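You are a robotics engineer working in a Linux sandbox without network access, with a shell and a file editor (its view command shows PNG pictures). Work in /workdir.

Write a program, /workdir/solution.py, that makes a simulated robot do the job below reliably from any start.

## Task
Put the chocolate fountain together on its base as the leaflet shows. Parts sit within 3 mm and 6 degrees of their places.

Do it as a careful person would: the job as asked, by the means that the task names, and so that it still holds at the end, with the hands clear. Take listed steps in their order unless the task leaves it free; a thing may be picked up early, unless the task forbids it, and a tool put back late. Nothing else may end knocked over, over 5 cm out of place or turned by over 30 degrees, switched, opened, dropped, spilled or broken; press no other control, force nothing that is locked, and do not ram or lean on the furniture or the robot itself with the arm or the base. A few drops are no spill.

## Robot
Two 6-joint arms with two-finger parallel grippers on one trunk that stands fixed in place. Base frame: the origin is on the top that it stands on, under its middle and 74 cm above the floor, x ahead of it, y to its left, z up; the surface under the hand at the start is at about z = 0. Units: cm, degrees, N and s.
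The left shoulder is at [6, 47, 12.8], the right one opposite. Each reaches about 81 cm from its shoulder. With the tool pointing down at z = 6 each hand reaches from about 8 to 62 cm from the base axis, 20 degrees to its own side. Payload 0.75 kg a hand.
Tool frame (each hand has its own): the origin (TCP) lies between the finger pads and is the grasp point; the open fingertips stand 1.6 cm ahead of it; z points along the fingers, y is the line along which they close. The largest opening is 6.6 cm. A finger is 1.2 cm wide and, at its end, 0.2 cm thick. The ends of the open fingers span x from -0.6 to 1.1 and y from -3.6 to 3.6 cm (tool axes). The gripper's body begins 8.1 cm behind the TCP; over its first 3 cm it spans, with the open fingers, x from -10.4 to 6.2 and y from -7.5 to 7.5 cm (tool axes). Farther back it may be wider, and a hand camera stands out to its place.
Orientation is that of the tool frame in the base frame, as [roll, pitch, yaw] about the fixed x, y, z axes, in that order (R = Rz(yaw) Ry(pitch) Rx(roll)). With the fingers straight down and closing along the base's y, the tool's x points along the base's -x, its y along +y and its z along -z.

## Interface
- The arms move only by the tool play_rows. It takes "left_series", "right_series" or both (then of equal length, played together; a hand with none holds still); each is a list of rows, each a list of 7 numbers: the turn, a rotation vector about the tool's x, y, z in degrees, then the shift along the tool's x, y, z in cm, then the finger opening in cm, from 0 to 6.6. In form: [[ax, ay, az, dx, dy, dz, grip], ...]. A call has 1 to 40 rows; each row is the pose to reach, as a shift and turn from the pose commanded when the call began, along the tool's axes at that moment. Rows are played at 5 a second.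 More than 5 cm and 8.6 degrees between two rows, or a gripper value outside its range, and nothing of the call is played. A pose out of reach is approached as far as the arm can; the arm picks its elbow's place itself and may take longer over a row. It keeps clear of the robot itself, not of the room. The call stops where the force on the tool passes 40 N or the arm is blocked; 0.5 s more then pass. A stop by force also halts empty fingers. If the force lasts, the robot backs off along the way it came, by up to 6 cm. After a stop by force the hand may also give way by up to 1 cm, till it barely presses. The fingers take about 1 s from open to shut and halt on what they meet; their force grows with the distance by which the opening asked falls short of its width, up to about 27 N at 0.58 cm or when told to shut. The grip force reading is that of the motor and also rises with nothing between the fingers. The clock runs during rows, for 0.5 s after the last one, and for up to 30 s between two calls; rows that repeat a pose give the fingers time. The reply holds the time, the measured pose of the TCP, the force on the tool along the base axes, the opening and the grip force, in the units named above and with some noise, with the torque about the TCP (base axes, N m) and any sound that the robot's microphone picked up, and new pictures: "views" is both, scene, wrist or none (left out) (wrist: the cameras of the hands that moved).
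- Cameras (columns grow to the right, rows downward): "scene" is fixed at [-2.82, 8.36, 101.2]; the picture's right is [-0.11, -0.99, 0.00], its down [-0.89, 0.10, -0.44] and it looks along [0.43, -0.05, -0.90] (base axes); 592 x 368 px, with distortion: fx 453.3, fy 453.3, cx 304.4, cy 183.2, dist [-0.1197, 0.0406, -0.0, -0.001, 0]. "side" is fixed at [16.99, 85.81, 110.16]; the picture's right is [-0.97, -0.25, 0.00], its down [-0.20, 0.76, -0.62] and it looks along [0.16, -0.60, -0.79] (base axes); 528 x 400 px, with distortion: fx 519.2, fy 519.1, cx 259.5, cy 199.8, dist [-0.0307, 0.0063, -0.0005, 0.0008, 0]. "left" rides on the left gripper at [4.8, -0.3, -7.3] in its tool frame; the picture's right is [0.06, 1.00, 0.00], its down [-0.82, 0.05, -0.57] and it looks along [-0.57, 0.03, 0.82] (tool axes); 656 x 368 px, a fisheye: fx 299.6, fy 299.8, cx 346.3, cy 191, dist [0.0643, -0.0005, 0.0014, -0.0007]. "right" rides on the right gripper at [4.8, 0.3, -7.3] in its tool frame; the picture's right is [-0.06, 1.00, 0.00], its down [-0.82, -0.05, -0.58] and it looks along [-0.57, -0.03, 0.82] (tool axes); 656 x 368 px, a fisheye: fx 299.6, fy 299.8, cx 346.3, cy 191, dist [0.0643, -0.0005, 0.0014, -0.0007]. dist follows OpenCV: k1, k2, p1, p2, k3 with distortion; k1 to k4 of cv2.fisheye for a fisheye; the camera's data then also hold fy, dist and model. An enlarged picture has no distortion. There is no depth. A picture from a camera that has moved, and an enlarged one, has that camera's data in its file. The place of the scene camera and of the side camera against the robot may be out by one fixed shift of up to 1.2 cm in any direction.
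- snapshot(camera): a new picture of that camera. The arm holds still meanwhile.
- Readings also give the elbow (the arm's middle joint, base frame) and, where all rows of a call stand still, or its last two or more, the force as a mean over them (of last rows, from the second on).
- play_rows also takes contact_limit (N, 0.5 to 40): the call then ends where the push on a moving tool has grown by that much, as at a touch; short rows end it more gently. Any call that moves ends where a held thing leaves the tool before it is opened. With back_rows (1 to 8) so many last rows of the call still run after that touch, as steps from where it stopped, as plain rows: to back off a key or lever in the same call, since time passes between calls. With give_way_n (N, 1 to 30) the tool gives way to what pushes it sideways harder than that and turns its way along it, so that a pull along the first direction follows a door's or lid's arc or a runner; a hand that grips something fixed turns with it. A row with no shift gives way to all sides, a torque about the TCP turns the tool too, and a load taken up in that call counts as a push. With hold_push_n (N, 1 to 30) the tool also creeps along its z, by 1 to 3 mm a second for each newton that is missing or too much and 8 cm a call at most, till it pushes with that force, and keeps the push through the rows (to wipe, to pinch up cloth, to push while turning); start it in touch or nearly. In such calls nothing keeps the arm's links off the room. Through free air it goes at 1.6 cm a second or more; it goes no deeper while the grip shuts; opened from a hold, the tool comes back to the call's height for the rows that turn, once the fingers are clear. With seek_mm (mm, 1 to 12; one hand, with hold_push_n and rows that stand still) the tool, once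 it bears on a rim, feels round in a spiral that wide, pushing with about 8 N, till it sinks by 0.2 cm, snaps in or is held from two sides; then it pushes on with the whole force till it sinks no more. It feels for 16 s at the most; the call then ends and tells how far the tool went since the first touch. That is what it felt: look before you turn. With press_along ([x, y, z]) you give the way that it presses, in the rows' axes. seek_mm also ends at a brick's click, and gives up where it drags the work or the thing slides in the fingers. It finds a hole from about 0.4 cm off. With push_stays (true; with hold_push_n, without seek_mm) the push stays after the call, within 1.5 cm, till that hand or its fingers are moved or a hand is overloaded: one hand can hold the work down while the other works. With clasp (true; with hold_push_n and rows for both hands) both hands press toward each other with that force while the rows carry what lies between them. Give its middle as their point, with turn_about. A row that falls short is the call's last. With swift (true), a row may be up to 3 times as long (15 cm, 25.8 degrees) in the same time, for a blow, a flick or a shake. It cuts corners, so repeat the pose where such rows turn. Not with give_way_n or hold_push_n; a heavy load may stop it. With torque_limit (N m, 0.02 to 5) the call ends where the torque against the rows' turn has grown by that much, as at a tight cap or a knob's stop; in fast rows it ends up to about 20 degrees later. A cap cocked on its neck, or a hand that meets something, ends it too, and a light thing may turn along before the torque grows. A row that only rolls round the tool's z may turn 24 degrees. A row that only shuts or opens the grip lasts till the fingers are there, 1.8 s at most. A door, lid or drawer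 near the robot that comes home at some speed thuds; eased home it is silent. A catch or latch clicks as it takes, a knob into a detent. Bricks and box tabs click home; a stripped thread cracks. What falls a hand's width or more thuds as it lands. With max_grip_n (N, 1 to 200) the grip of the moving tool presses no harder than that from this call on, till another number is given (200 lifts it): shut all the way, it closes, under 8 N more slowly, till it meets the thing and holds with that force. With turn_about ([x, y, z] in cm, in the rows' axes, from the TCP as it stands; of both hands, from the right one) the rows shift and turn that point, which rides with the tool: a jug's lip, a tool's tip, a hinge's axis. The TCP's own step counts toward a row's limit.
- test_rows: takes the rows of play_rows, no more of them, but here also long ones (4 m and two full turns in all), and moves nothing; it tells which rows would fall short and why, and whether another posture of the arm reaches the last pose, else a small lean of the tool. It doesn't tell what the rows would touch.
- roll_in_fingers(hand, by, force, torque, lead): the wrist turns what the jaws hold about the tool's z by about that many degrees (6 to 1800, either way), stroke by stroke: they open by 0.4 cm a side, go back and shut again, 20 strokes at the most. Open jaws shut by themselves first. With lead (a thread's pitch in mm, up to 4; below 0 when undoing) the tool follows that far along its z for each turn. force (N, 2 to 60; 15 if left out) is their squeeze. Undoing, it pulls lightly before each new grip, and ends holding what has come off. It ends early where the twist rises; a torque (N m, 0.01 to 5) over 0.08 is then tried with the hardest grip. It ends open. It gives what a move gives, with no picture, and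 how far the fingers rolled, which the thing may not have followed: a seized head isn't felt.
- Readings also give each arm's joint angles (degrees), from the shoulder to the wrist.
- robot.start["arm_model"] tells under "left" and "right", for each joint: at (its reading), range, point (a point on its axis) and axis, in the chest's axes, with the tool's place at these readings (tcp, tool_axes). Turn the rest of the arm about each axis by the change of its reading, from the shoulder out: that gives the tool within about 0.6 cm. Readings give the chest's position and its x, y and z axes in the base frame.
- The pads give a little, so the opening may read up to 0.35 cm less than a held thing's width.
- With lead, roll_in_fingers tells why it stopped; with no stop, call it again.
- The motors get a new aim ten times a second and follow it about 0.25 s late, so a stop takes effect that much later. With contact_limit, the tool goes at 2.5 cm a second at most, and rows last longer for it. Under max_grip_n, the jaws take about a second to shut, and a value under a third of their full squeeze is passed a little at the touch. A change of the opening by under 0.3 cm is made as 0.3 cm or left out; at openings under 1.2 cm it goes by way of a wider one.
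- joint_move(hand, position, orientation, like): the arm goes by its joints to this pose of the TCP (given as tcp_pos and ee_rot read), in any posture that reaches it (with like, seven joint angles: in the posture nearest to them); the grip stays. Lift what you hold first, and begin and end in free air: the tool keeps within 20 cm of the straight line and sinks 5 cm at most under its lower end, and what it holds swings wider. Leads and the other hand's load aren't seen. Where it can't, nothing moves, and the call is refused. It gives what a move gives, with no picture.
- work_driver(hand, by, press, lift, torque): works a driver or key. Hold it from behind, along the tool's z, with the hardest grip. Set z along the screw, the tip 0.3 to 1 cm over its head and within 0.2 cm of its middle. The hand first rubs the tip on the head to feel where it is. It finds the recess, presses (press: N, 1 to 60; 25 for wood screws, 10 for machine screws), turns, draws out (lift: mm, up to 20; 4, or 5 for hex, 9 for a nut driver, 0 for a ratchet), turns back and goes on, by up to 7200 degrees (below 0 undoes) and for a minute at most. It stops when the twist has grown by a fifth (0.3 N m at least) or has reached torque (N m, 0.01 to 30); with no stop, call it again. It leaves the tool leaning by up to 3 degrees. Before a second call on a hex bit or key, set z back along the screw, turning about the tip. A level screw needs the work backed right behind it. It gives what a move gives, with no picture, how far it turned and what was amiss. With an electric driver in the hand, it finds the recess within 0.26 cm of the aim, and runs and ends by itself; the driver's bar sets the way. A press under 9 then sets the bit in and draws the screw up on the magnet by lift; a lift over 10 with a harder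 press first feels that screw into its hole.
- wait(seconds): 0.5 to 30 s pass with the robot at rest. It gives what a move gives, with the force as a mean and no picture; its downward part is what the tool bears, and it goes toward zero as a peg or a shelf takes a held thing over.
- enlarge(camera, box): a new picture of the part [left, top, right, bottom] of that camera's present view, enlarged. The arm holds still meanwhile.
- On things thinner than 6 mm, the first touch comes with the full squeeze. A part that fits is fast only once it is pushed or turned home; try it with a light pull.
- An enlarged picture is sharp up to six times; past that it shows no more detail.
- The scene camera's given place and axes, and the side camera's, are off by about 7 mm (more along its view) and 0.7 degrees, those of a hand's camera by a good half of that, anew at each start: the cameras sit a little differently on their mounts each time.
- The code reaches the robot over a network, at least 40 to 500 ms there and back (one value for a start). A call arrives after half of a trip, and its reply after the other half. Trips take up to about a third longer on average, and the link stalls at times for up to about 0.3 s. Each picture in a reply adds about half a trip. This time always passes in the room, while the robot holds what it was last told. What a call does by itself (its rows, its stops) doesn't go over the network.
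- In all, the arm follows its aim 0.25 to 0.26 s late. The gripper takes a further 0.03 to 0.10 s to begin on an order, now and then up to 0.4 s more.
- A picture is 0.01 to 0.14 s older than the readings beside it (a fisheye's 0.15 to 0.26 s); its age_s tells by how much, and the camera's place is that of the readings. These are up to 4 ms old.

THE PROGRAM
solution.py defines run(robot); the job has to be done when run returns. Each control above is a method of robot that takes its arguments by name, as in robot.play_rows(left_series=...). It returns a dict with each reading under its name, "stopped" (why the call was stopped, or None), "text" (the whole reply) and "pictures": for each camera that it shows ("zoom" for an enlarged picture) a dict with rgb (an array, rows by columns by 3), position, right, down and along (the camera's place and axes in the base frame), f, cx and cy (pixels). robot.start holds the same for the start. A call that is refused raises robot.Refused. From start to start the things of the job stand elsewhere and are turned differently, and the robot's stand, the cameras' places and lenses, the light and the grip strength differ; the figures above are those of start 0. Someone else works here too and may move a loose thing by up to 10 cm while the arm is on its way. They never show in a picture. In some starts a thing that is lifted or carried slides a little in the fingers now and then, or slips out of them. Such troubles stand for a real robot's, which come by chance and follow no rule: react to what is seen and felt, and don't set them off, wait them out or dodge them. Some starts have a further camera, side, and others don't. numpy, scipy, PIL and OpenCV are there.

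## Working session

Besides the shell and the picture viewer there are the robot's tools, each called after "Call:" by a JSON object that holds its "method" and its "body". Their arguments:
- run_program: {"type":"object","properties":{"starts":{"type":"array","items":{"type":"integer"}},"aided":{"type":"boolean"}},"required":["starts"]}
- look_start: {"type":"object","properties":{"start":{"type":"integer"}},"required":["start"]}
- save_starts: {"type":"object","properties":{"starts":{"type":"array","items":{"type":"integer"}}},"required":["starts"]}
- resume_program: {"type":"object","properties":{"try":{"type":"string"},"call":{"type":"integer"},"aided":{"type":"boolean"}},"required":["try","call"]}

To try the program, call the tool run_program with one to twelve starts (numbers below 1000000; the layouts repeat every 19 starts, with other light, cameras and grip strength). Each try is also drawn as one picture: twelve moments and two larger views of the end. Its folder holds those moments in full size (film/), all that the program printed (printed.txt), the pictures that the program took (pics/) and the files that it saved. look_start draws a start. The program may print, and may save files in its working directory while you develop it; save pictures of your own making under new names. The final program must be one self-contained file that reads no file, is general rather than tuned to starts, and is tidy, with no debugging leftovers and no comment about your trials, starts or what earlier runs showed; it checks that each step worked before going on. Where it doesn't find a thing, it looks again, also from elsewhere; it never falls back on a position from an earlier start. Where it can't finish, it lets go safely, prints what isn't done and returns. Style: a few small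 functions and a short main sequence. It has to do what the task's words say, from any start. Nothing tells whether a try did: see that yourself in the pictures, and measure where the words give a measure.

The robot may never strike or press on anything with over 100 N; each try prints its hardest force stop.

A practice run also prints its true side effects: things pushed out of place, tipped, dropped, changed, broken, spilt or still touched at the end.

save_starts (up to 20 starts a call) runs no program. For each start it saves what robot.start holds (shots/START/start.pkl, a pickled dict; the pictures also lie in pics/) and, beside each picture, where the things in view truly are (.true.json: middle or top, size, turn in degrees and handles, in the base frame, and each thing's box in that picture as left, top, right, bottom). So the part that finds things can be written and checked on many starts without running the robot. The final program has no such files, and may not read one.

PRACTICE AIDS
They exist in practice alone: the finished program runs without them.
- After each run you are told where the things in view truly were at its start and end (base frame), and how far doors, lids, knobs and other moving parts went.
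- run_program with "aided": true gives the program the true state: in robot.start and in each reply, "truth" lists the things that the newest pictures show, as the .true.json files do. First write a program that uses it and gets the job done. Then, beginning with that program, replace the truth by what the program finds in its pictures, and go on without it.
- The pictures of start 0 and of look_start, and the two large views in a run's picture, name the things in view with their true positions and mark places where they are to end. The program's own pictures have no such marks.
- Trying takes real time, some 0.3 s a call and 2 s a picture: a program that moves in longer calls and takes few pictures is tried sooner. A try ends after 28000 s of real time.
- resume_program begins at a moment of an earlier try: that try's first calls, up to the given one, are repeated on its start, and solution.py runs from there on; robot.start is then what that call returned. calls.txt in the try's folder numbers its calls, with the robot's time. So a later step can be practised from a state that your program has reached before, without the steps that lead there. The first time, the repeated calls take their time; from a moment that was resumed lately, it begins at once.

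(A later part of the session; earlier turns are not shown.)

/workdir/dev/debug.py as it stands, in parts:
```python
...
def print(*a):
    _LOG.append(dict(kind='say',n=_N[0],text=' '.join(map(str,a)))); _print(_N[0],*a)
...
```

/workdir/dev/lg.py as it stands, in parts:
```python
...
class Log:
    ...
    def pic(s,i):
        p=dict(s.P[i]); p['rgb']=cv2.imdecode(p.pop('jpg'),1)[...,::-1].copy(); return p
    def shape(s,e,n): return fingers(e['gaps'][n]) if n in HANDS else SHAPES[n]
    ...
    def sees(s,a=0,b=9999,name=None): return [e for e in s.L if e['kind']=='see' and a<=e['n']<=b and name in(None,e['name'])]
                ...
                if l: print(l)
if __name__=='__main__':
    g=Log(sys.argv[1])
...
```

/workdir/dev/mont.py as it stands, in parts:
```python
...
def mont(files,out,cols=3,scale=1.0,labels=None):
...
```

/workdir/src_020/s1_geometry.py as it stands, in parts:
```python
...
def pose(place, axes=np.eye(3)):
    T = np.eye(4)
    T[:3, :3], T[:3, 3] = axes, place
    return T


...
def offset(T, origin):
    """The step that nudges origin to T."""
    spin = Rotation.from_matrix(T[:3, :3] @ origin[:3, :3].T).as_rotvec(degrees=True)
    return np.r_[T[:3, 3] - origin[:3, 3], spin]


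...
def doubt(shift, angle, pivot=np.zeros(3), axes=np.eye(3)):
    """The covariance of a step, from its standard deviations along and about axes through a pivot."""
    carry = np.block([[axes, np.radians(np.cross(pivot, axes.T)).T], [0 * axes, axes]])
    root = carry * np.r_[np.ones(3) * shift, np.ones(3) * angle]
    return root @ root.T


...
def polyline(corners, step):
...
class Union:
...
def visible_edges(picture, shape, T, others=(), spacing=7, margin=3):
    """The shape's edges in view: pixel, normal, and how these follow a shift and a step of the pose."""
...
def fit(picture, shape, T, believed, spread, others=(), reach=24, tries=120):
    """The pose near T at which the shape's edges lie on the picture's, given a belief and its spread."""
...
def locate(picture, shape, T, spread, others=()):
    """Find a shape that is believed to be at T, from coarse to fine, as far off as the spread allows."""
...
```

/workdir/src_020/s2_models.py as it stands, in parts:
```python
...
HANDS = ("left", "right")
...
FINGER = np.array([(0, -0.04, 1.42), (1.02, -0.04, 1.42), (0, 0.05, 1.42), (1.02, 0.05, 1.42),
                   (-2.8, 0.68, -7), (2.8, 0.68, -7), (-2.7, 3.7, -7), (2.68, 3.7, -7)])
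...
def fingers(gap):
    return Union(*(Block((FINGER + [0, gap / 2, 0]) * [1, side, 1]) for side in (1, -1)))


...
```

```bash
cd /workdir/dev && python3 lg.py 021_start51 0 80 see,say | cut -c1-170; python3 - <<'E'
import sys; sys.argv=['x']
from lg import *
for r in ['021_start51','021_start50','021_start49','021_start46']:
    g=Log(r); 
    for n in (1,60,140,250):
        e=[e for e in g.L if e['kind']=='see' and e['n']<=n][-1]
        print(r,n,'cam',e['x'][g.at['left camera']].round(2),'arm',e['x'][g.at['left']].round(2))
E
```

```text
  0  see left  left   ok  0.47 n288  m7   d[0.47 -0.29 0.23][0.3 -0.2 1.7] 
  0  see right right  ok  0.57 n296  m3   d[-0.05 0.13 0.40][0.0 0.2 0.8] 
 21  see scene base   ok  0.79 n451  m1   d[-0.89 -0.38 0.73][0.1 0.1 -0.1] err[0.36 0.75 -0.04] tilt 0.0/0
 22  see scene large  ok  0.80 n225  m1   d[-0.09 0.63 -0.88][-0.0 0.3 0.1] err[0.76 0.54 -0.23] tilt 0.3/0
 23  see scene medium ok  0.93 n204  m1   d[0.36 -0.17 -0.82][0.1 0.0 0.0] err[0.44 0.74 -0.22] tilt 0.1/0
 24  see scene small  ok  0.89 n166  m1   d[-0.12 -0.07 -0.83][0.1 0.2 -0.1] err[0.51 0.62 -0.26] tilt 0.2/0
 25  see scene tube   ok  0.71 n301  m4   d[-0.52 0.71 -0.85][4.2 4.3 -0.0] err[0.61 0.52 -0.05] tilt 0.1/0
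 26  see scene crown  ok  0.81 n193  m7   d[-0.32 -0.01 -0.42][0.2 17.8 0.1] err[0.47 0.66 0.33] tilt 0.3/0
 27  see scene auger  ok  0.70 n211  m3   d[-0.41 -0.13 0.61][0.0 0.1 -88.5] err[0.74 0.45 0.14] tilt 0.3/0
 28  see scene guide  ok  0.72 n77   m0   d[0.03 -0.01 -0.21][0.9 -0.6 -0.0] err[0.74 0.54 -0.06] tilt 1.1/0
 30  see left  base   ok (0.67) 0.67 n542  m3   d[-0.29 -1.34 -0.18][-1.2 -1.0 -1.8] err[0.68 0.46 -0.06] tilt 0.1/0
 33  see left  base   ok (0.62) 0.62 n704  m5   d[0.60 0.50 0.01][-0.1 -0.3 1.0] err[0.79 0.37 -0.09] tilt 0.2/0
 36  see left  base   ok  0.78 n704  m1   d[0.09 -0.13 -0.14][-0.2 -0.1 0.0] err[0.80 0.37 -0.10] tilt 0.2/0
 38  see left  base   ok  0.74 n556  m1   d[0.05 -0.08 -0.11][-0.1 -0.1 -0.0] err[0.80 0.37 -0.10] tilt 0.2/0
 38  see left  pin    ok (0.64) 0.64 n82   m0   d[0.02 -0.04 -0.06][-0.0 0.0 2.0] 
 42  see right base   ok  0.74 n518  m3   d[-0.96 -0.73 0.65][0.3 1.4 0.9] err[0.69 0.24 -0.09] tilt 0.2/0
 45  see right base   ok (0.66) 0.67 n707  m11  d[-1.06 0.35 0.46][1.2 0.6 -0.6] err[0.29 -0.09 -0.06] tilt 0.2/0
 48  see right base   ok  0.78 n664  m1   d[-0.08 -0.22 0.12][-0.2 0.1 -0.0] err[0.28 -0.10 -0.05] tilt 0.2/0
 50  see right base   ok  0.74 n601  m1   d[-0.02 -0.03 0.08][0.1 0.0 -0.0] err[0.27 -0.10 -0.05] tilt 0.2/0
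 50  see right pin    ok  0.77 n48   m0   d[-0.00 0.00 0.02][-0.0 -0.0 -0.0] 
 53  see scene base   ok  0.80 n503  m1   d[-0.37 -0.07 0.92][0.0 0.0 -0.0] err[0.26 -0.10 -0.04] tilt 0.2/0
 54  see scene large  ok  0.79 n225  m0   d[0.17 0.12 -0.41][-0.0 -0.0 0.0] err[0.45 -0.11 -0.36] tilt 0.4/0
 55  see scene medium ok  0.94 n200  m0   d[0.18 -0.05 -0.51][-0.0 0.0 -0.0] err[0.30 -0.01 -0.27] tilt 0.2/0
 56  see scene small  ok  0.90 n166  m0   d[0.19 -0.07 -0.43][-0.0 -0.0 -0.0] err[0.28 -0.12 -0.32] tilt 0.2/0
 57  see scene tube   ok  0.72 n301  m0   d[0.25 -0.04 -0.57][0.0 0.1 -0.0] err[0.30 -0.12 -0.22] tilt 0.3/0
 58  see scene crown  ok  0.82 n194  m0   d[0.05 -0.01 -0.16][-0.0 0.1 -0.0] err[0.11 -0.00 0.27] tilt 0.1/0
 59  see scene auger  ok (0.69) 0.68 n212  m0   d[-0.21 -0.09 0.48][0.0 -0.0 -0.2] err[0.27 -0.22 0.18] tilt 0.3/0
 60  see scene guide  ok  0.72 n77   m0   d[0.10 0.04 -0.20][0.0 -0.0 0.0] err[0.33 -0.13 -0.19] tilt 0.9/0
 62  see left  auger  ok (0.67) 0.68 n453  m4   d[0.28 0.30 -0.26][-0.2 -0.2 0.6] err[0.36 -0.07 -0.13] tilt 0.4/0
 64  see left  auger  ok (0.69) 0.67 n494  m1   d[0.05 -0.00 -0.02][-0.1 -0.0 -0.9] err[0.36 -0.05 -0.15] tilt 0.4/0
 66  see left  auger  ok (0.60) 0.60 n461  m1   d[0.08 -0.01 -0.09][-0.0 0.0 -0.7] err[0.39 -0.04 -0.20] tilt 0.4/0
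 72  see left  auger  ok (0.56) 0.56 n491  m26  d[0.26 0.01 -0.04][-2.3 -0.7 -4.6] err[0.39 -0.08 -0.27] tilt 3.0/3
 73 >>> Trouble with the auger: it slipped out of the fingers.
 78  see scene base   ok  0.79 n503  m1   d[-0.36 -0.07 0.93][-0.0 -0.0 0.0] err[0.21 -0.02 -0.02] tilt 0.2/0
 79  see scene large  ok  0.80 n225  m0   d[0.12 0.09 -0.29][-0.0 -0.0 -0.0] err[0.42 -0.01 -0.39] tilt 0.4/0
 80  see scene medium ok  0.93 n200  m0   d[0.12 -0.04 -0.35][-0.0 -0.0 -0.0] err[0.26 0.06 -0.32] tilt 0.2/0
021_start51 1 cam [0.45 0.32 0.22 0.15 0.15 0.12] arm [-0. -0.  0. -0. -0. -0.]
021_start51 60 cam [0.44 0.33 0.18 0.28 0.34 0.12] arm [ 0.23  0.14 -1.12 -0.71  1.45  1.38]
021_start51 140 cam [0.46 0.3  0.15 0.13 0.36 0.19] arm [ 0.35 -0.05 -0.85 -0.69  1.4   1.83]
021_start51 250 cam [0.52 0.29 0.07 0.23 0.23 0.22] arm [ 0.02 -0.07 -0.42 -0.77  0.67  1.17]
021_start50 1 cam [-0.03  0.12 -0.35 -0.16  0.21 -0.01] arm [-0.  0.  0. -0. -0.  0.]
021_start50 60 cam [-0.05  0.13 -0.35 -0.11  0.28  0.  ] arm [ 2.16  0.    0.12 -3.58  0.16 -1.44]
021_start50 140 cam [-0.07  0.14 -0.34 -0.01  0.32  0.02] arm [ 1.89  0.13 -0.1  -3.49  0.26 -1.54]
021_start50 250 cam [-0.08  0.14 -0.34 -0.06  0.34  0.06] arm [ 1.89  0.09 -0.12 -3.55  0.24 -1.38]
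021_start49 1 cam [-0.22 -0.07 -0.11 -0.15 -0.05  0.  ] arm [-0.  0. -0.  0. -0. -0.]
021_start49 60 cam [-0.24 -0.08 -0.07 -0.26 -0.09  0.01] arm [ 0.63  0.66 -0.18 -4.01  1.37 -0.34]
021_start49 140 cam [-0.26 -0.08 -0.09 -0.25  0.08 -0.  ] arm [ 0.91  0.53 -0.18 -4.02  1.66  0.13]
021_start49 250 cam [-0.29 -0.06 -0.06 -0.19  0.07  0.05] arm [ 0.97  0.38  0.01 -4.04  1.59  0.36]
021_start46 1 cam [ 0.11 -0.27  0.11  0.03  0.1   0.03] arm [-0. -0. -0. -0. -0. -0.]
021_start46 60 cam [ 0.11 -0.27  0.14  0.01 -0.01  0.03] arm [ 0.17 -0.03  0.27  0.66  1.43  0.33]
021_start46 140 cam [ 0.11 -0.27  0.14  0.01 -0.01  0.03] arm [ 0.16 -0.03  0.24  0.66  1.46  0.33]
021_start46 250 cam [ 0.09 -0.27  0.15  0.04  0.06  0.03] arm [ 0.2  -0.01  0.08  0.75  1.63 -0.07]
```

View /workdir/view/c7_a.png

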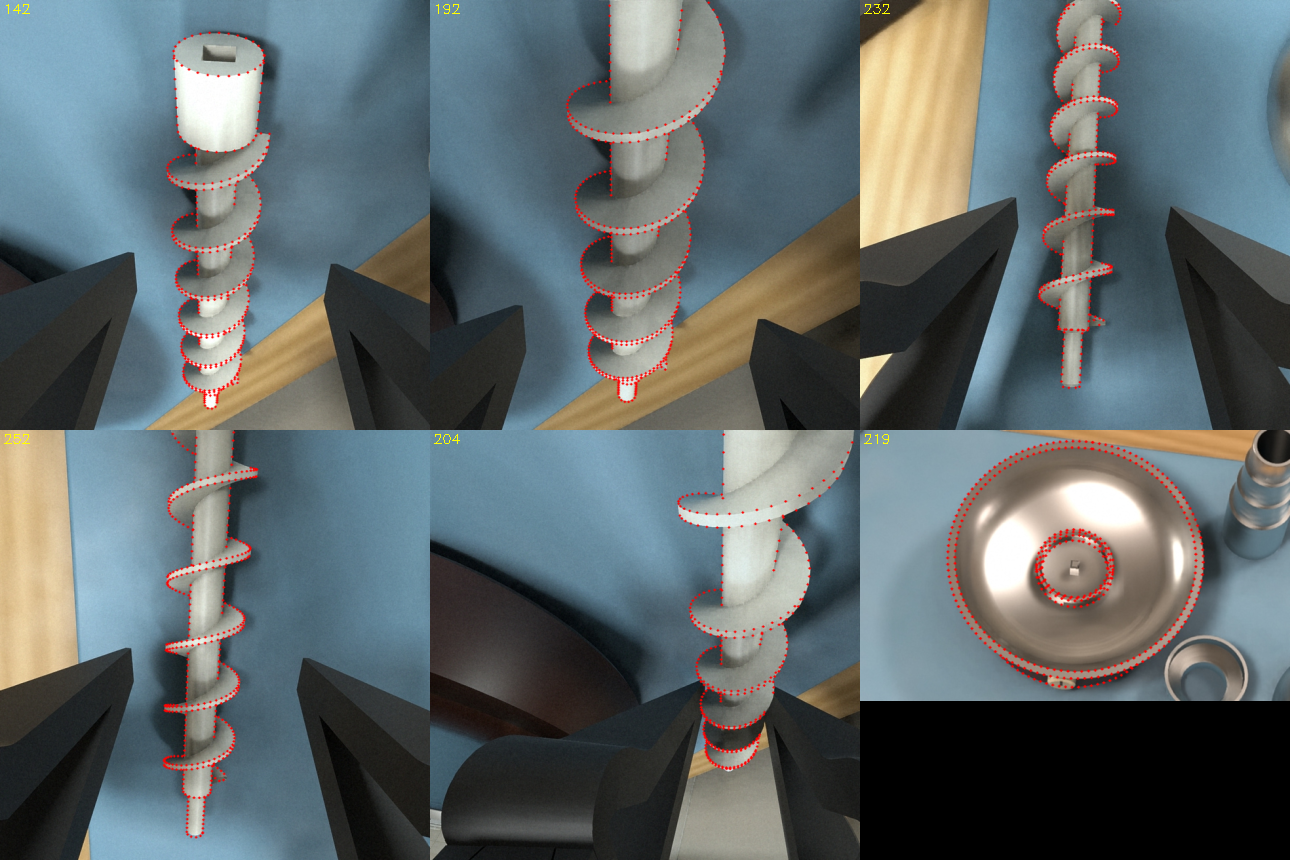

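```bash
cd /workdir/dev && cat > t18.py <<'E'
from lg import *
g=Log(sys.argv[1]); ims=[]
for n in map(int,sys.argv[3:]):
    e=g.sees(n,n)[0]; p=g.pic(e['pic']); h=e['camera']; im=p['rgb'][...,::-1].copy()
    im=(255*(im/255.)**0.55).astype(np.uint8)
    T=e['fit'][0] if e['name']==h else e['solids'][h]; sh=fingers(e['gaps'][h])
    f=locate(p,sh,T,doubt(0.4,0.3),[])
    print(n,'refit',(T[:3,:3].T@offset(f.T,T)[:3]).round(2),offset(f.T,T)[3:].round(1),round(f.score,2),f.count, 'gap',e['gaps'][h])
    for S,c in ((T,(0,0,255)),(f.T,(0,255,0))):
        for q in visible_edges(p,sh,S,[],9)[0]: cv2.circle(im,(int(q[0]*8),int(q[1]*8)),11,c,-1,cv2.LINE_AA,3)
    k=640/max(im.shape); ims.append(cv2.resize(im,None,fx=k,fy=k,interpolation=cv2.INTER_AREA))
mont(ims,'/workdir/view/%s.png'%sys.argv[2],2,1,labels=sys.argv[3:])
E
python3 t18.py 021_start51 c7_b 0 142 232 252
```

```text
0 refit [-0. -0.  0.] [ 0.1 -0.1  0.1] 0.51 287 gap 6.59
142 refit [-0.26  0.33  0.91] [-0.2  0.1 -0.6] 0.55 341 gap 4.56
232 refit [-0.26  0.29  0.86] [-0.3  0.7 -0.1] 0.56 359 gap 4.6
252 refit [-0.18  0.27  0.84] [-0.3  0.5 -0.4] 0.56 357 gap 4.6
```

View /workdir/view/c7_b.png

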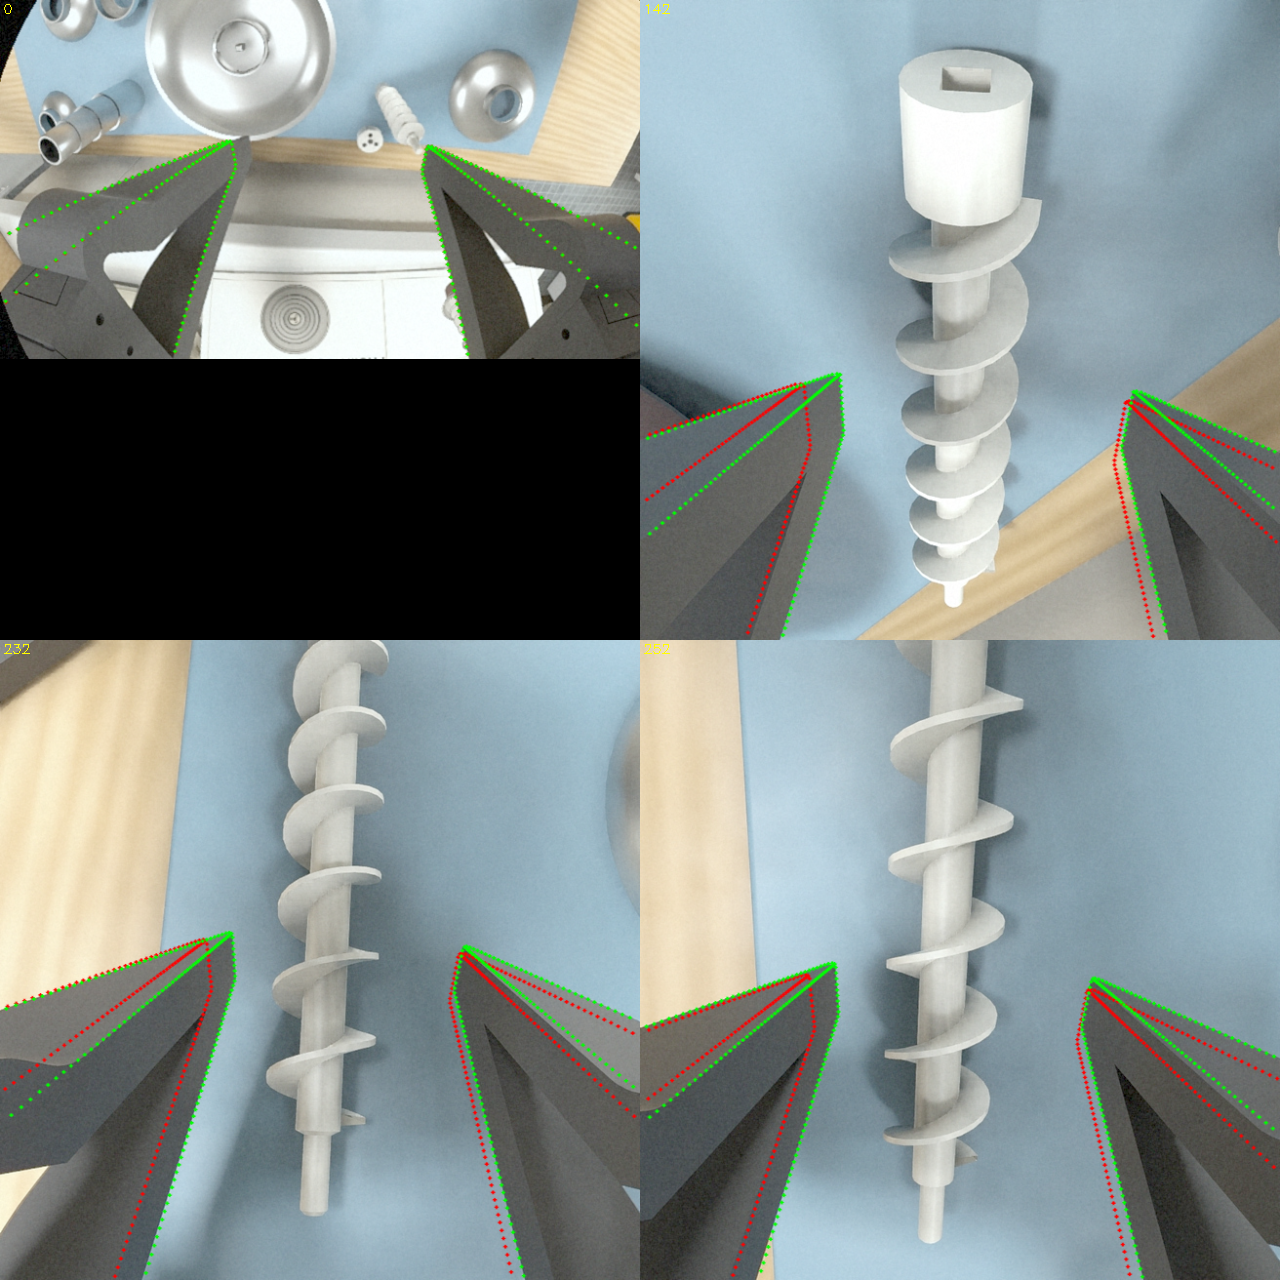

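```bash
cd /workdir/dev && cat > t19.py <<'E'
from lg import *
for r in sorted(glob.glob('/workdir/runs/0*')):
    try: g=Log(r+'/log.pkl')
    except Exception: continue
    out=r[-11:]
    for h in HANDS:
        s0=[e for e in g.sees(0,0) if e['camera']==h]
        es=[e for e in g.sees(1,9999) if e['camera']==h and 'approach' in e['stack']]
        res=[]
        for e in es[2:9:3]:
            p=g.pic(e['pic']); T=e['solids'][h]; f=locate(p,fingers(e['gaps'][h]),T,doubt(0.4,0.3),[])
            if f.count>60: res.append(T[:3,:3].T@offset(f.T,T)[:3])
        out+='  %s %.2f %s'%(h[0],s0[0]['fit'][2] if s0 else 0,np.median(res,0).round(2) if res else None)
    print(out)
E
python3 t19.py
```

```text
016_start10  l 0.60 [0.01 0.01 0.05]  r 0.55 [-0.03  0.    0.1 ]
016_start11  l 0.56 [-0.07  0.02  0.06]  r 0.55 [-0.03 -0.03  0.1 ]
016_start18  l 0.52 None  r 0.60 None
016_start29  l 0.57 [-0.03 -0.02  0.01]  r 0.53 [-0.07  0.01 -0.  ]
/016_start5  l 0.59 [0.01 0.04 0.1 ]  r 0.49 [-0.06  0.02  0.16]
/016_start9  l 0.56 [-0.03  0.01  0.02]  r 0.55 [-0.06  0.04 -0.02]
017_start18  l 0.52 [-0.04  0.03  0.08]  r 0.60 [ 0.02 -0.02  0.08]
017_start20  l 0.59 [0.01 0.03 0.04]  r 0.52 [-0.18  0.19  0.5 ]
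017_start22  l 0.58 [-0.02  0.02  0.  ]  r 0.50 [-0.08  0.05  0.11]
017_start24  l 0.60 [-0.01  0.05  0.08]  r 0.60 [0.   0.04 0.08]
017_start25  l 0.49 [-0.04 -0.04  0.03]  r 0.48 [-0.15  0.04  0.04]
017_start26  l 0.54 [-0.03  0.01  0.08]  r 0.62 [-0.08 -0.02 -0.05]
018_start19  l 0.64 [ 0.    0.03 -0.04]  r 0.55 [-0.09  0.11  0.04]
018_start28  l 0.56 [-0.02  0.03  0.08]  r 0.56 [-0.02 -0.02  0.02]
018_start30  l 0.53 [-0.02 -0.    0.02]  r 0.53 None
018_start31  l 0.57 [-0.03  0.03  0.05]  r 0.63 [-0.04  0.06  0.11]
018_start32  l 0.58 [-0.01  0.03  0.03]  r 0.60 [-0.06  0.    0.14]
018_start34  l 0.48 [0.02 0.08 0.24]  r 0.52 [-0.07  0.04  0.13]
018_start35  l 0.63 [-0.01  0.01  0.04]  r 0.54 [0.04 0.   0.11]
018_start36  l 0.54 [-0.02  0.01  0.05]  r 0.60 [-0.06  0.02  0.06]
019_start19  l 0.64 [-0.05  0.01 -0.05]  r 0.55 [-0.09  0.08  0.04]
019_start30  l 0.53 [-0.07 -0.02  0.04]  r 0.53 [-0.09  0.06  0.07]
019_start37  l 0.61 [-0.04  0.04  0.06]  r 0.57 [ 0.01 -0.03  0.09]
019_start39  l 0.64 [ 0.01 -0.    0.  ]  r 0.59 [-0.14  0.01 -0.  ]
019_start40  l 0.53 [-0.03  0.    0.1 ]  r 0.55 [-0.01  0.06  0.13]
019_start41  l 0.55 [-0.01  0.02  0.05]  r 0.53 [-0.02  0.05  0.14]
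020_start19  l 0.64 [-0.06 -0.   -0.01]  r 0.55 [-0.07 -0.01  0.07]
020_start41  l 0.55 [-0.02  0.01  0.04]  r 0.53 [-0.01  0.03  0.11]
020_start42  l 0.49 [-0.04  0.    0.08]  r 0.63 [ 0.03  0.01 -0.02]
020_start43  l 0.55 [ 0.02 -0.01  0.01]  r 0.63 [-0.03 -0.01  0.02]
020_start44  l 0.58 [-0.01  0.03  0.02]  r 0.55 [-0.04  0.02  0.07]
020_start45  l 0.61 [ 0.01  0.03 -0.02]  r 0.59 [-0.03 -0.01  0.02]
021_start46  l 0.59 [0.01 0.02 0.07]  r 0.57 [-0.06 -0.05  0.14]
021_start47  l 0.53 [-0.03 -0.01  0.  ]  r 0.53 [-0.06  0.04  0.03]
021_start48  l 0.57 [-0.01 -0.02  0.  ]  r 0.61 [-0.04  0.03 -0.01]
021_start49  l 0.59 [-0.02  0.04  0.03]  r 0.53 [-0.03  0.05  0.1 ]
021_start50  l 0.56 [-0.06  0.03  0.05]  r 0.52 [-0.07  0.08  0.09]
021_start51  l 0.47 [-0.26  0.34  0.9 ]  r 0.57 None
```

```bash
cd /workdir/dev && cat > t20.py <<'E'
from lg import *
import time
for r in sorted(glob.glob('/workdir/runs/0*')):
    try: g=Log(r+'/log.pkl')
    except Exception: continue
    out=r[-11:]
    for h in HANDS:
        e=[e for e in g.sees(0,0) if e['camera']==h][0]
        p=g.pic(e['pic']); T=e['T']; sh=fingers(e['gaps'][h]); t=time.time()
        fs=[fit(p,sh,T@pose([0,y,z]),T,e['spread'],[],14,20) for y,z in product((-0.6,-.3,0,.3,0.6),(-0.9,-.45,0,.45,0.9))]
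        fs.sort(key=evidence,reverse=True); b=fs[0]
        sec=[f for f in fs if np.linalg.norm(offset(f.T,b.T)[:3])>0.2]
        out+='  %s old %.2f best %.2f d%s 2nd %.2f x%d'%(h[0],e['fit'][2],b.score,(T[:3,:3].T@offset(b.T,e['fit'][0])[:3]).round(2),sec[0].score if sec else 0,len(fs)-len(sec))
    print(out,'%.1fs'%(time.time()-t))
E
python3 t20.py
```

```text
016_start10  l old 0.60 best 0.61 d[ 0. -0. -0.] 2nd 0.54 x8  r old 0.55 best 0.57 d[-0.  0.  0.] 2nd 0.55 x9 0.5s
016_start11  l old 0.56 best 0.58 d[ 0. -0. -0.] 2nd 0.42 x8  r old 0.55 best 0.56 d[ 0. -0. -0.] 2nd 0.49 x7 0.5s
016_start18  l old 0.52 best 0.51 d[ 0.41  0.3  -1.13] 2nd 0.50 x4  r old 0.60 best 0.62 d[ 0. -0.  0.] 2nd 0.51 x7 0.6s
016_start29  l old 0.57 best 0.40 d[ 0.34 -0.23 -0.59] 2nd 0.35 x1  r old 0.53 best 0.55 d[ 0.37 -0.31 -1.1 ] 2nd 0.54 x3 0.5s
/016_start5  l old 0.59 best 0.57 d[ 0.   -0.   -0.01] 2nd 0.53 x2  r old 0.49 best 0.51 d[ 0.29  0.33 -0.96] 2nd 0.49 x1 0.6s
/016_start9  l old 0.56 best 0.59 d[-0.   -0.    0.01] 2nd 0.52 x5  r old 0.55 best 0.58 d[-0.  0. -0.] 2nd 0.37 x10 0.5s
017_start18  l old 0.52 best 0.51 d[ 0.32 -0.34 -0.92] 2nd 0.51 x4  r old 0.60 best 0.62 d[ 0. -0.  0.] 2nd 0.51 x7 0.5s
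017_start20  l old 0.59 best 0.56 d[ 0. -0. -0.] 2nd 0.51 x3  r old 0.52 best 0.47 d[ 0.24  0.31 -0.71] 2nd 0.37 x3 0.5s
017_start22  l old 0.58 best 0.57 d[ 0.  0. -0.] 2nd 0.51 x9  r old 0.50 best 0.56 d[ 0.38 -0.31 -1.08] 2nd 0.49 x7 0.5s
017_start24  l old 0.60 best 0.62 d[0. 0. 0.] 2nd 0.52 x9  r old 0.60 best 0.60 d[-0. -0. -0.] 2nd 0.45 x7 0.5s
017_start25  l old 0.49 best 0.34 d[ 0.8  -0.01 -1.18] 2nd 0.30 x4  r old 0.48 best 0.54 d[ 0.4  -0.31 -1.12] 2nd 0.50 x5 0.5s
017_start26  l old 0.54 best 0.56 d[0. 0. 0.] 2nd 0.52 x9  r old 0.62 best 0.65 d[ 0. -0. -0.] 2nd 0.53 x11 0.5s
018_start19  l old 0.64 best 0.64 d[-0. -0.  0.] 2nd 0.43 x8  r old 0.55 best 0.48 d[ 0.33  0.34 -0.94] 2nd 0.47 x1 0.5s
018_start28  l old 0.56 best 0.58 d[-0. -0.  0.] 2nd 0.51 x9  r old 0.56 best 0.59 d[ 0. -0.  0.] 2nd 0.54 x5 0.5s
018_start30  l old 0.53 best 0.53 d[ 0.  0. -0.] 2nd 0.47 x4  r old 0.53 best 0.54 d[ 0.  0. -0.] 2nd 0.54 x6 0.5s
018_start31  l old 0.57 best 0.58 d[-0.  0. -0.] 2nd 0.43 x12  r old 0.63 best 0.49 d[-0.17  0.18  0.57] 2nd 0.42 x1 0.5s
018_start32  l old 0.58 best 0.59 d[ 0. -0.  0.] 2nd 0.52 x5  r old 0.60 best 0.60 d[ 0. -0. -0.] 2nd 0.50 x4 0.5s
018_start34  l old 0.48 best 0.53 d[ 0.31 -0.38 -0.81] 2nd 0.51 x6  r old 0.52 best 0.52 d[-0. -0.  0.] 2nd 0.51 x10 0.5s
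018_start35  l old 0.63 best 0.63 d[-0.  0. -0.] 2nd 0.50 x7  r old 0.54 best 0.54 d[ 0.   -0.    0.01] 2nd 0.51 x8 0.5s
018_start36  l old 0.54 best 0.54 d[ 0. -0. -0.] 2nd 0.52 x8  r old 0.60 best 0.59 d[ 0. -0. -0.] 2nd 0.45 x3 0.5s
019_start19  l old 0.64 best 0.64 d[-0. -0.  0.] 2nd 0.43 x8  r old 0.55 best 0.48 d[ 0.33  0.34 -0.94] 2nd 0.47 x1 0.5s
019_start30  l old 0.53 best 0.53 d[ 0.  0. -0.] 2nd 0.47 x4  r old 0.53 best 0.54 d[ 0.  0. -0.] 2nd 0.54 x6 0.5s
019_start37  l old 0.61 best 0.60 d[ 0. -0.  0.] 2nd 0.48 x3  r old 0.57 best 0.58 d[-0.  0.  0.] 2nd 0.55 x9 0.5s
019_start39  l old 0.64 best 0.37 d[-0.4  -0.26  0.91] 2nd 0.36 x1  r old 0.59 best 0.59 d[ 0. -0. -0.] 2nd 0.44 x7 0.6s
019_start40  l old 0.53 best 0.39 d[ 0.38 -0.22 -0.73] 2nd 0.39 x2  r old 0.55 best 0.58 d[ 0.  0. -0.] 2nd 0.56 x7 0.5s
019_start41  l old 0.55 best 0.56 d[0.   0.   0.01] 2nd 0.49 x6  r old 0.53 best 0.54 d[ 0.34 -0.33 -1.02] 2nd 0.52 x9 0.5s
020_start19  l old 0.64 best 0.64 d[-0. -0.  0.] 2nd 0.43 x8  r old 0.55 best 0.48 d[ 0.33  0.34 -0.94] 2nd 0.47 x1 0.5s
020_start41  l old 0.55 best 0.56 d[0.   0.   0.01] 2nd 0.49 x6  r old 0.53 best 0.54 d[ 0.34 -0.33 -1.02] 2nd 0.52 x9 0.5s
020_start42  l old 0.49 best 0.52 d[ 0.33 -0.31 -1.  ] 2nd 0.47 x8  r old 0.63 best 0.40 d[-0.4   0.26  0.93] 2nd 0.38 x3 0.6s
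020_start43  l old 0.55 best 0.59 d[ 0. -0.  0.] 2nd 0.55 x2  r old 0.63 best 0.51 d[-0.16  0.16  0.52] 2nd 0.43 x2 0.6s
020_start44  l old 0.58 best 0.60 d[ 0.  0. -0.] 2nd 0.52 x7  r old 0.55 best 0.59 d[0. 0. 0.] 2nd 0.55 x11 0.6s
020_start45  l old 0.61 best 0.62 d[ 0. -0.  0.] 2nd 0.50 x6  r old 0.59 best 0.59 d[-0.  0.  0.] 2nd 0.52 x10 0.6s
021_start46  l old 0.59 best 0.59 d[-0.  0. -0.] 2nd 0.51 x7  r old 0.57 best 0.54 d[ 0.38 -0.32 -1.05] 2nd 0.50 x4 0.5s
021_start47  l old 0.53 best 0.51 d[ 0.01 -0.   -0.03] 2nd 0.51 x1  r old 0.53 best 0.58 d[-0.    0.    0.01] 2nd 0.51 x6 0.5s
021_start48  l old 0.57 best 0.27 d[ 0.83 -0.06 -1.06] 2nd 0.26 x1  r old 0.61 best 0.60 d[ 0. -0. -0.] 2nd 0.46 x7 0.5s
021_start49  l old 0.59 best 0.59 d[ 0. -0.  0.] 2nd 0.46 x9  r old 0.53 best 0.50 d[ 0.36 -0.33 -0.99] 2nd 0.47 x6 0.5s
021_start50  l old 0.56 best 0.54 d[ 0. -0. -0.] 2nd 0.50 x10  r old 0.52 best 0.52 d[ 0.41 -0.29 -1.17] 2nd 0.50 x4 0.6s
021_start51  l old 0.47 best 0.47 d[ 0.33  0.32 -0.91] 2nd 0.42 x2  r old 0.57 best 0.56 d[-0.  0.  0.] 2nd 0.48 x6 0.5s
```

```bash
cd /workdir/dev && cat > t21.py <<'E'
from lg import *
class Wire:
    def __init__(s,c): s.corners=np.array(c,float)
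    def contains(s,p): return np.zeros(p.shape[:-1],bool)
    def edges(s,eye,step): return polyline(s.corners,step)
WINDOW=np.array([(-0.835,0.42,-4),(0.387,0.11,-0.39),(1.146,0.42,-4)])
def fingers2(gap):
    return Union(*(k((c+[0,gap/2,0])*[1,side,1]) for side in (1,-1) for k,c in ((Block,FINGER),(Wire,WINDOW))))
if __name__=='__main__':
    ims=[]
    for r,n,h in (('021_start51',232,'left'),('021_start46',0,'left'),('020_start45',0,'right'),('020_start43',0,'left')):
        g=Log(r); e=[e for e in g.sees(n,n) if e['camera']==h][0]; p=g.pic(e['pic']); im=p['rgb'][...,::-1].copy()
        im=(255*(im/255.)**0.5).astype(np.uint8); sh=fingers2(e['gaps'][h])
        T=e['fit'][0] if n==0 else locate(p,fingers(e['gaps'][h]),e['solids'][h],doubt(0.4,0.3),[]).T
        k=2 if n==0 else 1; im=cv2.resize(im,None,fx=k,fy=k)
        for q in visible_edges(p,sh,T,[],12)[0]: cv2.circle(im,(int((q[0]+.5)*8*k-4),int((q[1]+.5)*8*k-4)),12,(0,0,255),-1,cv2.LINE_AA,3)
        ims.append(im[-480:] if n else im[250:])
    W=max(i.shape[1] for i in ims)
    cv2.imwrite('/workdir/view/c7_c.png',np.vstack([np.pad(i,((0,0),(0,W-i.shape[1]),(0,0))) for i in ims[1:]]))
E
python3 t21.py
```

```text
(no output)
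```

View /workdir/view/c7_c.png

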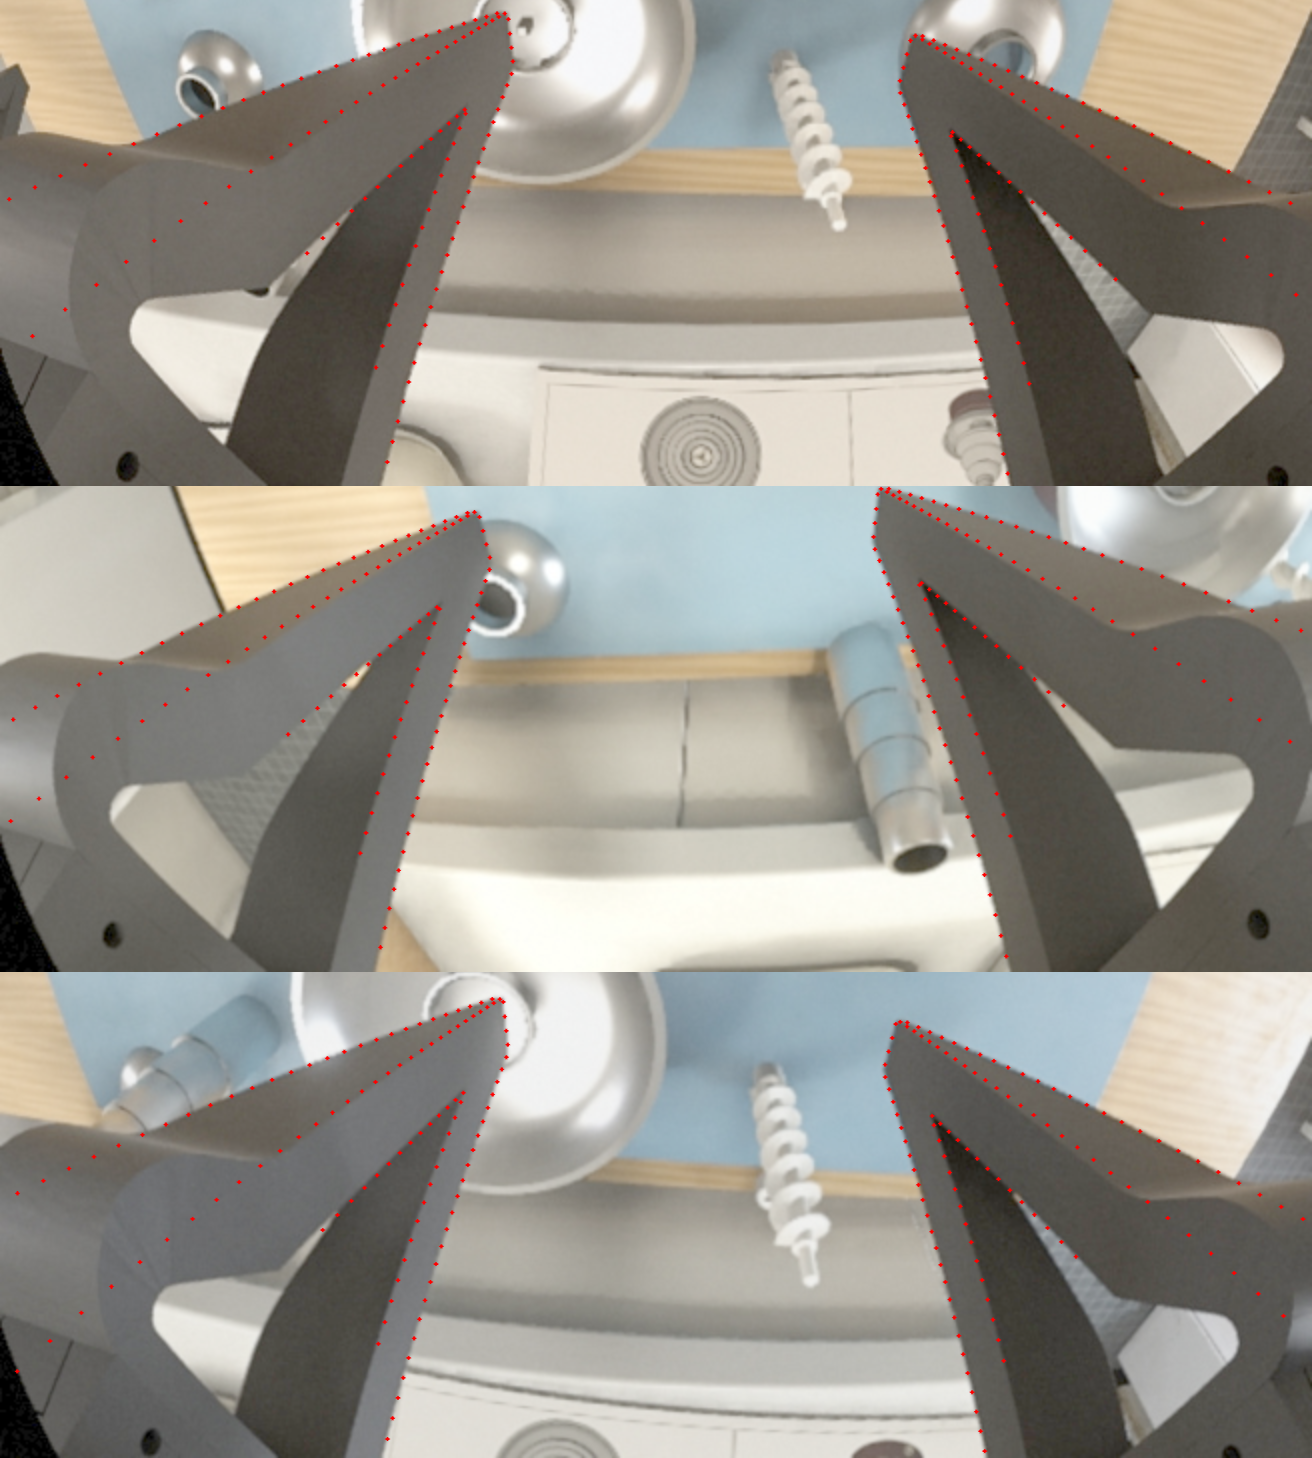

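```bash
cd /workdir/dev && cat > t22.py <<'E'
from lg import *
import time
LINES=(np.array([(2.06,2.33,-3.85),(1.02,0.05,1.42),(1.02,-0.04,1.42),(0,-0.04,1.42),(-2.0,0.475,-4.6)]),np.array([(-0.835,0.42,-4),(0.387,0.11,-0.39),(1.146,0.42,-4)]))
class Finger(Block):
    def __init__(self,gap,side):
        corners,*self.lines=((points+[0,gap/2,0])*[1,side,1] for points in (FINGER,*LINES))
        super().__init__(corners)
    def edges(self,eye,step): return np.vstack([polyline(line,step) for line in self.lines])
def f3(gap): return Union(Finger(gap,1),Finger(gap,-1))
seen=set()
for r in sorted(glob.glob('/workdir/runs/0*')):
    if r.split('start')[1] in seen: continue
    seen.add(r.split('start')[1])
    try: g=Log(r+'/log.pkl')
    except Exception: continue
    out=r[-7:]
    for h in HANDS:
        e=[e for e in g.sees(0,0) if e['camera']==h][0]
        p=g.pic(e['pic']); T=e['T']; sh=f3(e['gaps'][h]); t=time.time()
        one=locate(p,sh,T,e['spread'],[])
        fs=[one]+[fit(p,sh,T@pose(s),T,e['spread'],[],24,40) for s in product((-0.6,0,0.6),repeat=3)]
        fs.sort(key=evidence,reverse=True); b=fs[0]
        sec=[f for f in fs if np.linalg.norm(offset(f.T,b.T)[:3])>0.2]
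        out+='  %s one %.2f best %.2f d%s 2nd %.2f x%d'%(h[0],one.score,b.score,(T[:3,:3].T@offset(b.T,e['fit'][0])[:3]).round(2),sec[0].score if sec else 0,len(fs)-len(sec))
    print(out,'%.1fs'%(time.time()-t))
E
python3 t22.py
```

```text
start10  l one 0.91 best 0.91 d[ 0.01 -0.   -0.01] 2nd 0.52 x13  r one 0.84 best 0.85 d[ 0.01  0.01 -0.  ] 2nd 0.48 x11 0.7s
start11  l one 0.82 best 0.83 d[ 0.01 -0.01 -0.01] 2nd 0.49 x14  r one 0.87 best 0.87 d[ 0.01  0.   -0.01] 2nd 0.49 x13 0.6s
start18  l one 0.89 best 0.90 d[ 0.01 -0.01  0.  ] 2nd 0.59 x10  r one 0.87 best 0.87 d[0.01 0.   0.  ] 2nd 0.48 x13 0.6s
start29  l one 0.92 best 0.92 d[ 0.01 -0.01 -0.  ] 2nd 0.42 x10  r one 0.86 best 0.86 d[0.01 0.01 0.  ] 2nd 0.55 x9 0.7s
_start5  l one 0.87 best 0.88 d[ 0.01 -0.    0.  ] 2nd 0.54 x15  r one 0.87 best 0.88 d[0.   0.01 0.03] 2nd 0.52 x10 0.7s
_start9  l one 0.90 best 0.90 d[ 0.01 -0.    0.  ] 2nd 0.40 x13  r one 0.80 best 0.81 d[0.01 0.01 0.  ] 2nd 0.46 x13 0.7s
start20  l one 0.87 best 0.87 d[ 0.01 -0.   -0.01] 2nd 0.56 x11  r one 0.93 best 0.93 d[-0.43  0.3   1.17] 2nd 0.61 x7 0.8s
start22  l one 0.89 best 0.89 d[ 0.01 -0.    0.  ] 2nd 0.51 x13  r one 0.89 best 0.90 d[0.   0.01 0.02] 2nd 0.58 x10 0.8s
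start24  l one 0.89 best 0.89 d[ 0.01 -0.    0.  ] 2nd 0.51 x11  r one 0.84 best 0.85 d[ 0.01  0.   -0.01] 2nd 0.49 x9 0.8s
start25  l one 0.89 best 0.89 d[ 0.01 -0.01 -0.  ] 2nd 0.59 x6  r one 0.88 best 0.88 d[ 0.02  0.01 -0.01] 2nd 0.56 x10 0.7s
start26  l one 0.89 best 0.90 d[ 0.01 -0.01  0.01] 2nd 0.50 x14  r one 0.90 best 0.91 d[ 0.01  0.01 -0.01] 2nd 0.46 x15 0.8s
start19  l one 0.89 best 0.90 d[ 0.01 -0.    0.  ] 2nd 0.49 x13  r one 0.91 best 0.92 d[ 0.01  0.01 -0.01] 2nd 0.54 x10 0.7s
start28  l one 0.82 best 0.84 d[ 0.01 -0.    0.  ] 2nd 0.50 x16  r one 0.85 best 0.86 d[ 0.02  0.01 -0.  ] 2nd 0.53 x14 0.8s
start30  l one 0.84 best 0.85 d[ 0.01 -0.01 -0.  ] 2nd 0.51 x14  r one 0.88 best 0.88 d[0.01 0.01 0.  ] 2nd 0.50 x13 0.7s
start31  l one 0.87 best 0.88 d[ 0.01 -0.   -0.  ] 2nd 0.51 x12  r one 0.86 best 0.86 d[0.01 0.01 0.  ] 2nd 0.45 x10 0.9s
start32  l one 0.90 best 0.90 d[ 0.01 -0.01 -0.  ] 2nd 0.46 x11  r one 0.87 best 0.87 d[ 0.02  0.01 -0.  ] 2nd 0.51 x9 0.9s
start34  l one 0.90 best 0.90 d[-0.   -0.05  0.15] 2nd 0.57 x11  r one 0.82 best 0.82 d[ 0.02  0.   -0.  ] 2nd 0.51 x11 0.9s
start35  l one 0.88 best 0.88 d[ 0.01 -0.   -0.  ] 2nd 0.51 x9  r one 0.82 best 0.82 d[0.01 0.   0.01] 2nd 0.52 x10 0.9s
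start36  l one 0.89 best 0.89 d[ 0.01 -0.    0.01] 2nd 0.54 x12  r one 0.85 best 0.85 d[0.01 0.01 0.  ] 2nd 0.49 x9 0.8s
start37  l one 0.86 best 0.87 d[ 0.01 -0.01 -0.  ] 2nd 0.45 x11  r one 0.88 best 0.88 d[0.01 0.01 0.01] 2nd 0.53 x12 0.8s
start39  l one 0.84 best 0.84 d[ 0.01 -0.01  0.01] 2nd 0.53 x5  r one 0.90 best 0.91 d[0.01 0.01 0.  ] 2nd 0.53 x12 0.8s
start40  l one 0.83 best 0.83 d[-0.   -0.01  0.01] 2nd 0.49 x9  r one 0.87 best 0.88 d[0.01 0.01 0.  ] 2nd 0.52 x10 0.7s
start41  l one 0.85 best 0.86 d[ 0.01 -0.   -0.  ] 2nd 0.48 x14  r one 0.87 best 0.88 d[ 0.02  0.   -0.01] 2nd 0.54 x9 0.8s
start42  l one 0.90 best 0.90 d[ 0.01 -0.   -0.02] 2nd 0.59 x9  r one 0.84 best 0.84 d[0.01 0.01 0.01] 2nd 0.47 x9 0.8s
start43  l one 0.91 best 0.92 d[ 0.01 -0.01 -0.  ] 2nd 0.56 x13  r one 0.87 best 0.87 d[ 0.01  0.   -0.  ] 2nd 0.44 x9 0.9s
start44  l one 0.90 best 0.90 d[ 0.01 -0.   -0.  ] 2nd 0.46 x13  r one 0.87 best 0.88 d[0.01 0.01 0.01] 2nd 0.53 x14 0.9s
start45  l one 0.88 best 0.88 d[ 0.01 -0.   -0.  ] 2nd 0.52 x14  r one 0.89 best 0.89 d[0.01 0.01 0.  ] 2nd 0.52 x12 0.8s
start46  l one 0.89 best 0.90 d[ 0.01 -0.01 -0.  ] 2nd 0.45 x13  r one 0.90 best 0.90 d[0.01 0.01 0.01] 2nd 0.53 x12 0.8s
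start47  l one 0.84 best 0.84 d[ 0.01 -0.   -0.02] 2nd 0.55 x13  r one 0.84 best 0.84 d[0.01 0.01 0.02] 2nd 0.52 x11 0.8s
start48  l one 0.91 best 0.91 d[ 0.01 -0.02 -0.01] 2nd 0.51 x9  r one 0.84 best 0.84 d[ 0.01  0.01 -0.  ] 2nd 0.51 x10 1.0s
start49  l one 0.89 best 0.91 d[ 0.01 -0.01 -0.  ] 2nd 0.52 x16  r one 0.85 best 0.86 d[ 0.01  0.01 -0.  ] 2nd 0.52 x10 0.9s
start50  l one 0.88 best 0.89 d[ 0.01 -0.   -0.  ] 2nd 0.53 x14  r one 0.90 best 0.91 d[ 0.03  0.01 -0.03] 2nd 0.57 x12 0.8s
start51  l one 0.85 best 0.85 d[-0.33  0.32  0.95] 2nd 0.56 x7  r one 0.84 best 0.84 d[ 0.02  0.01 -0.  ] 2nd 0.48 x10 0.8s
```

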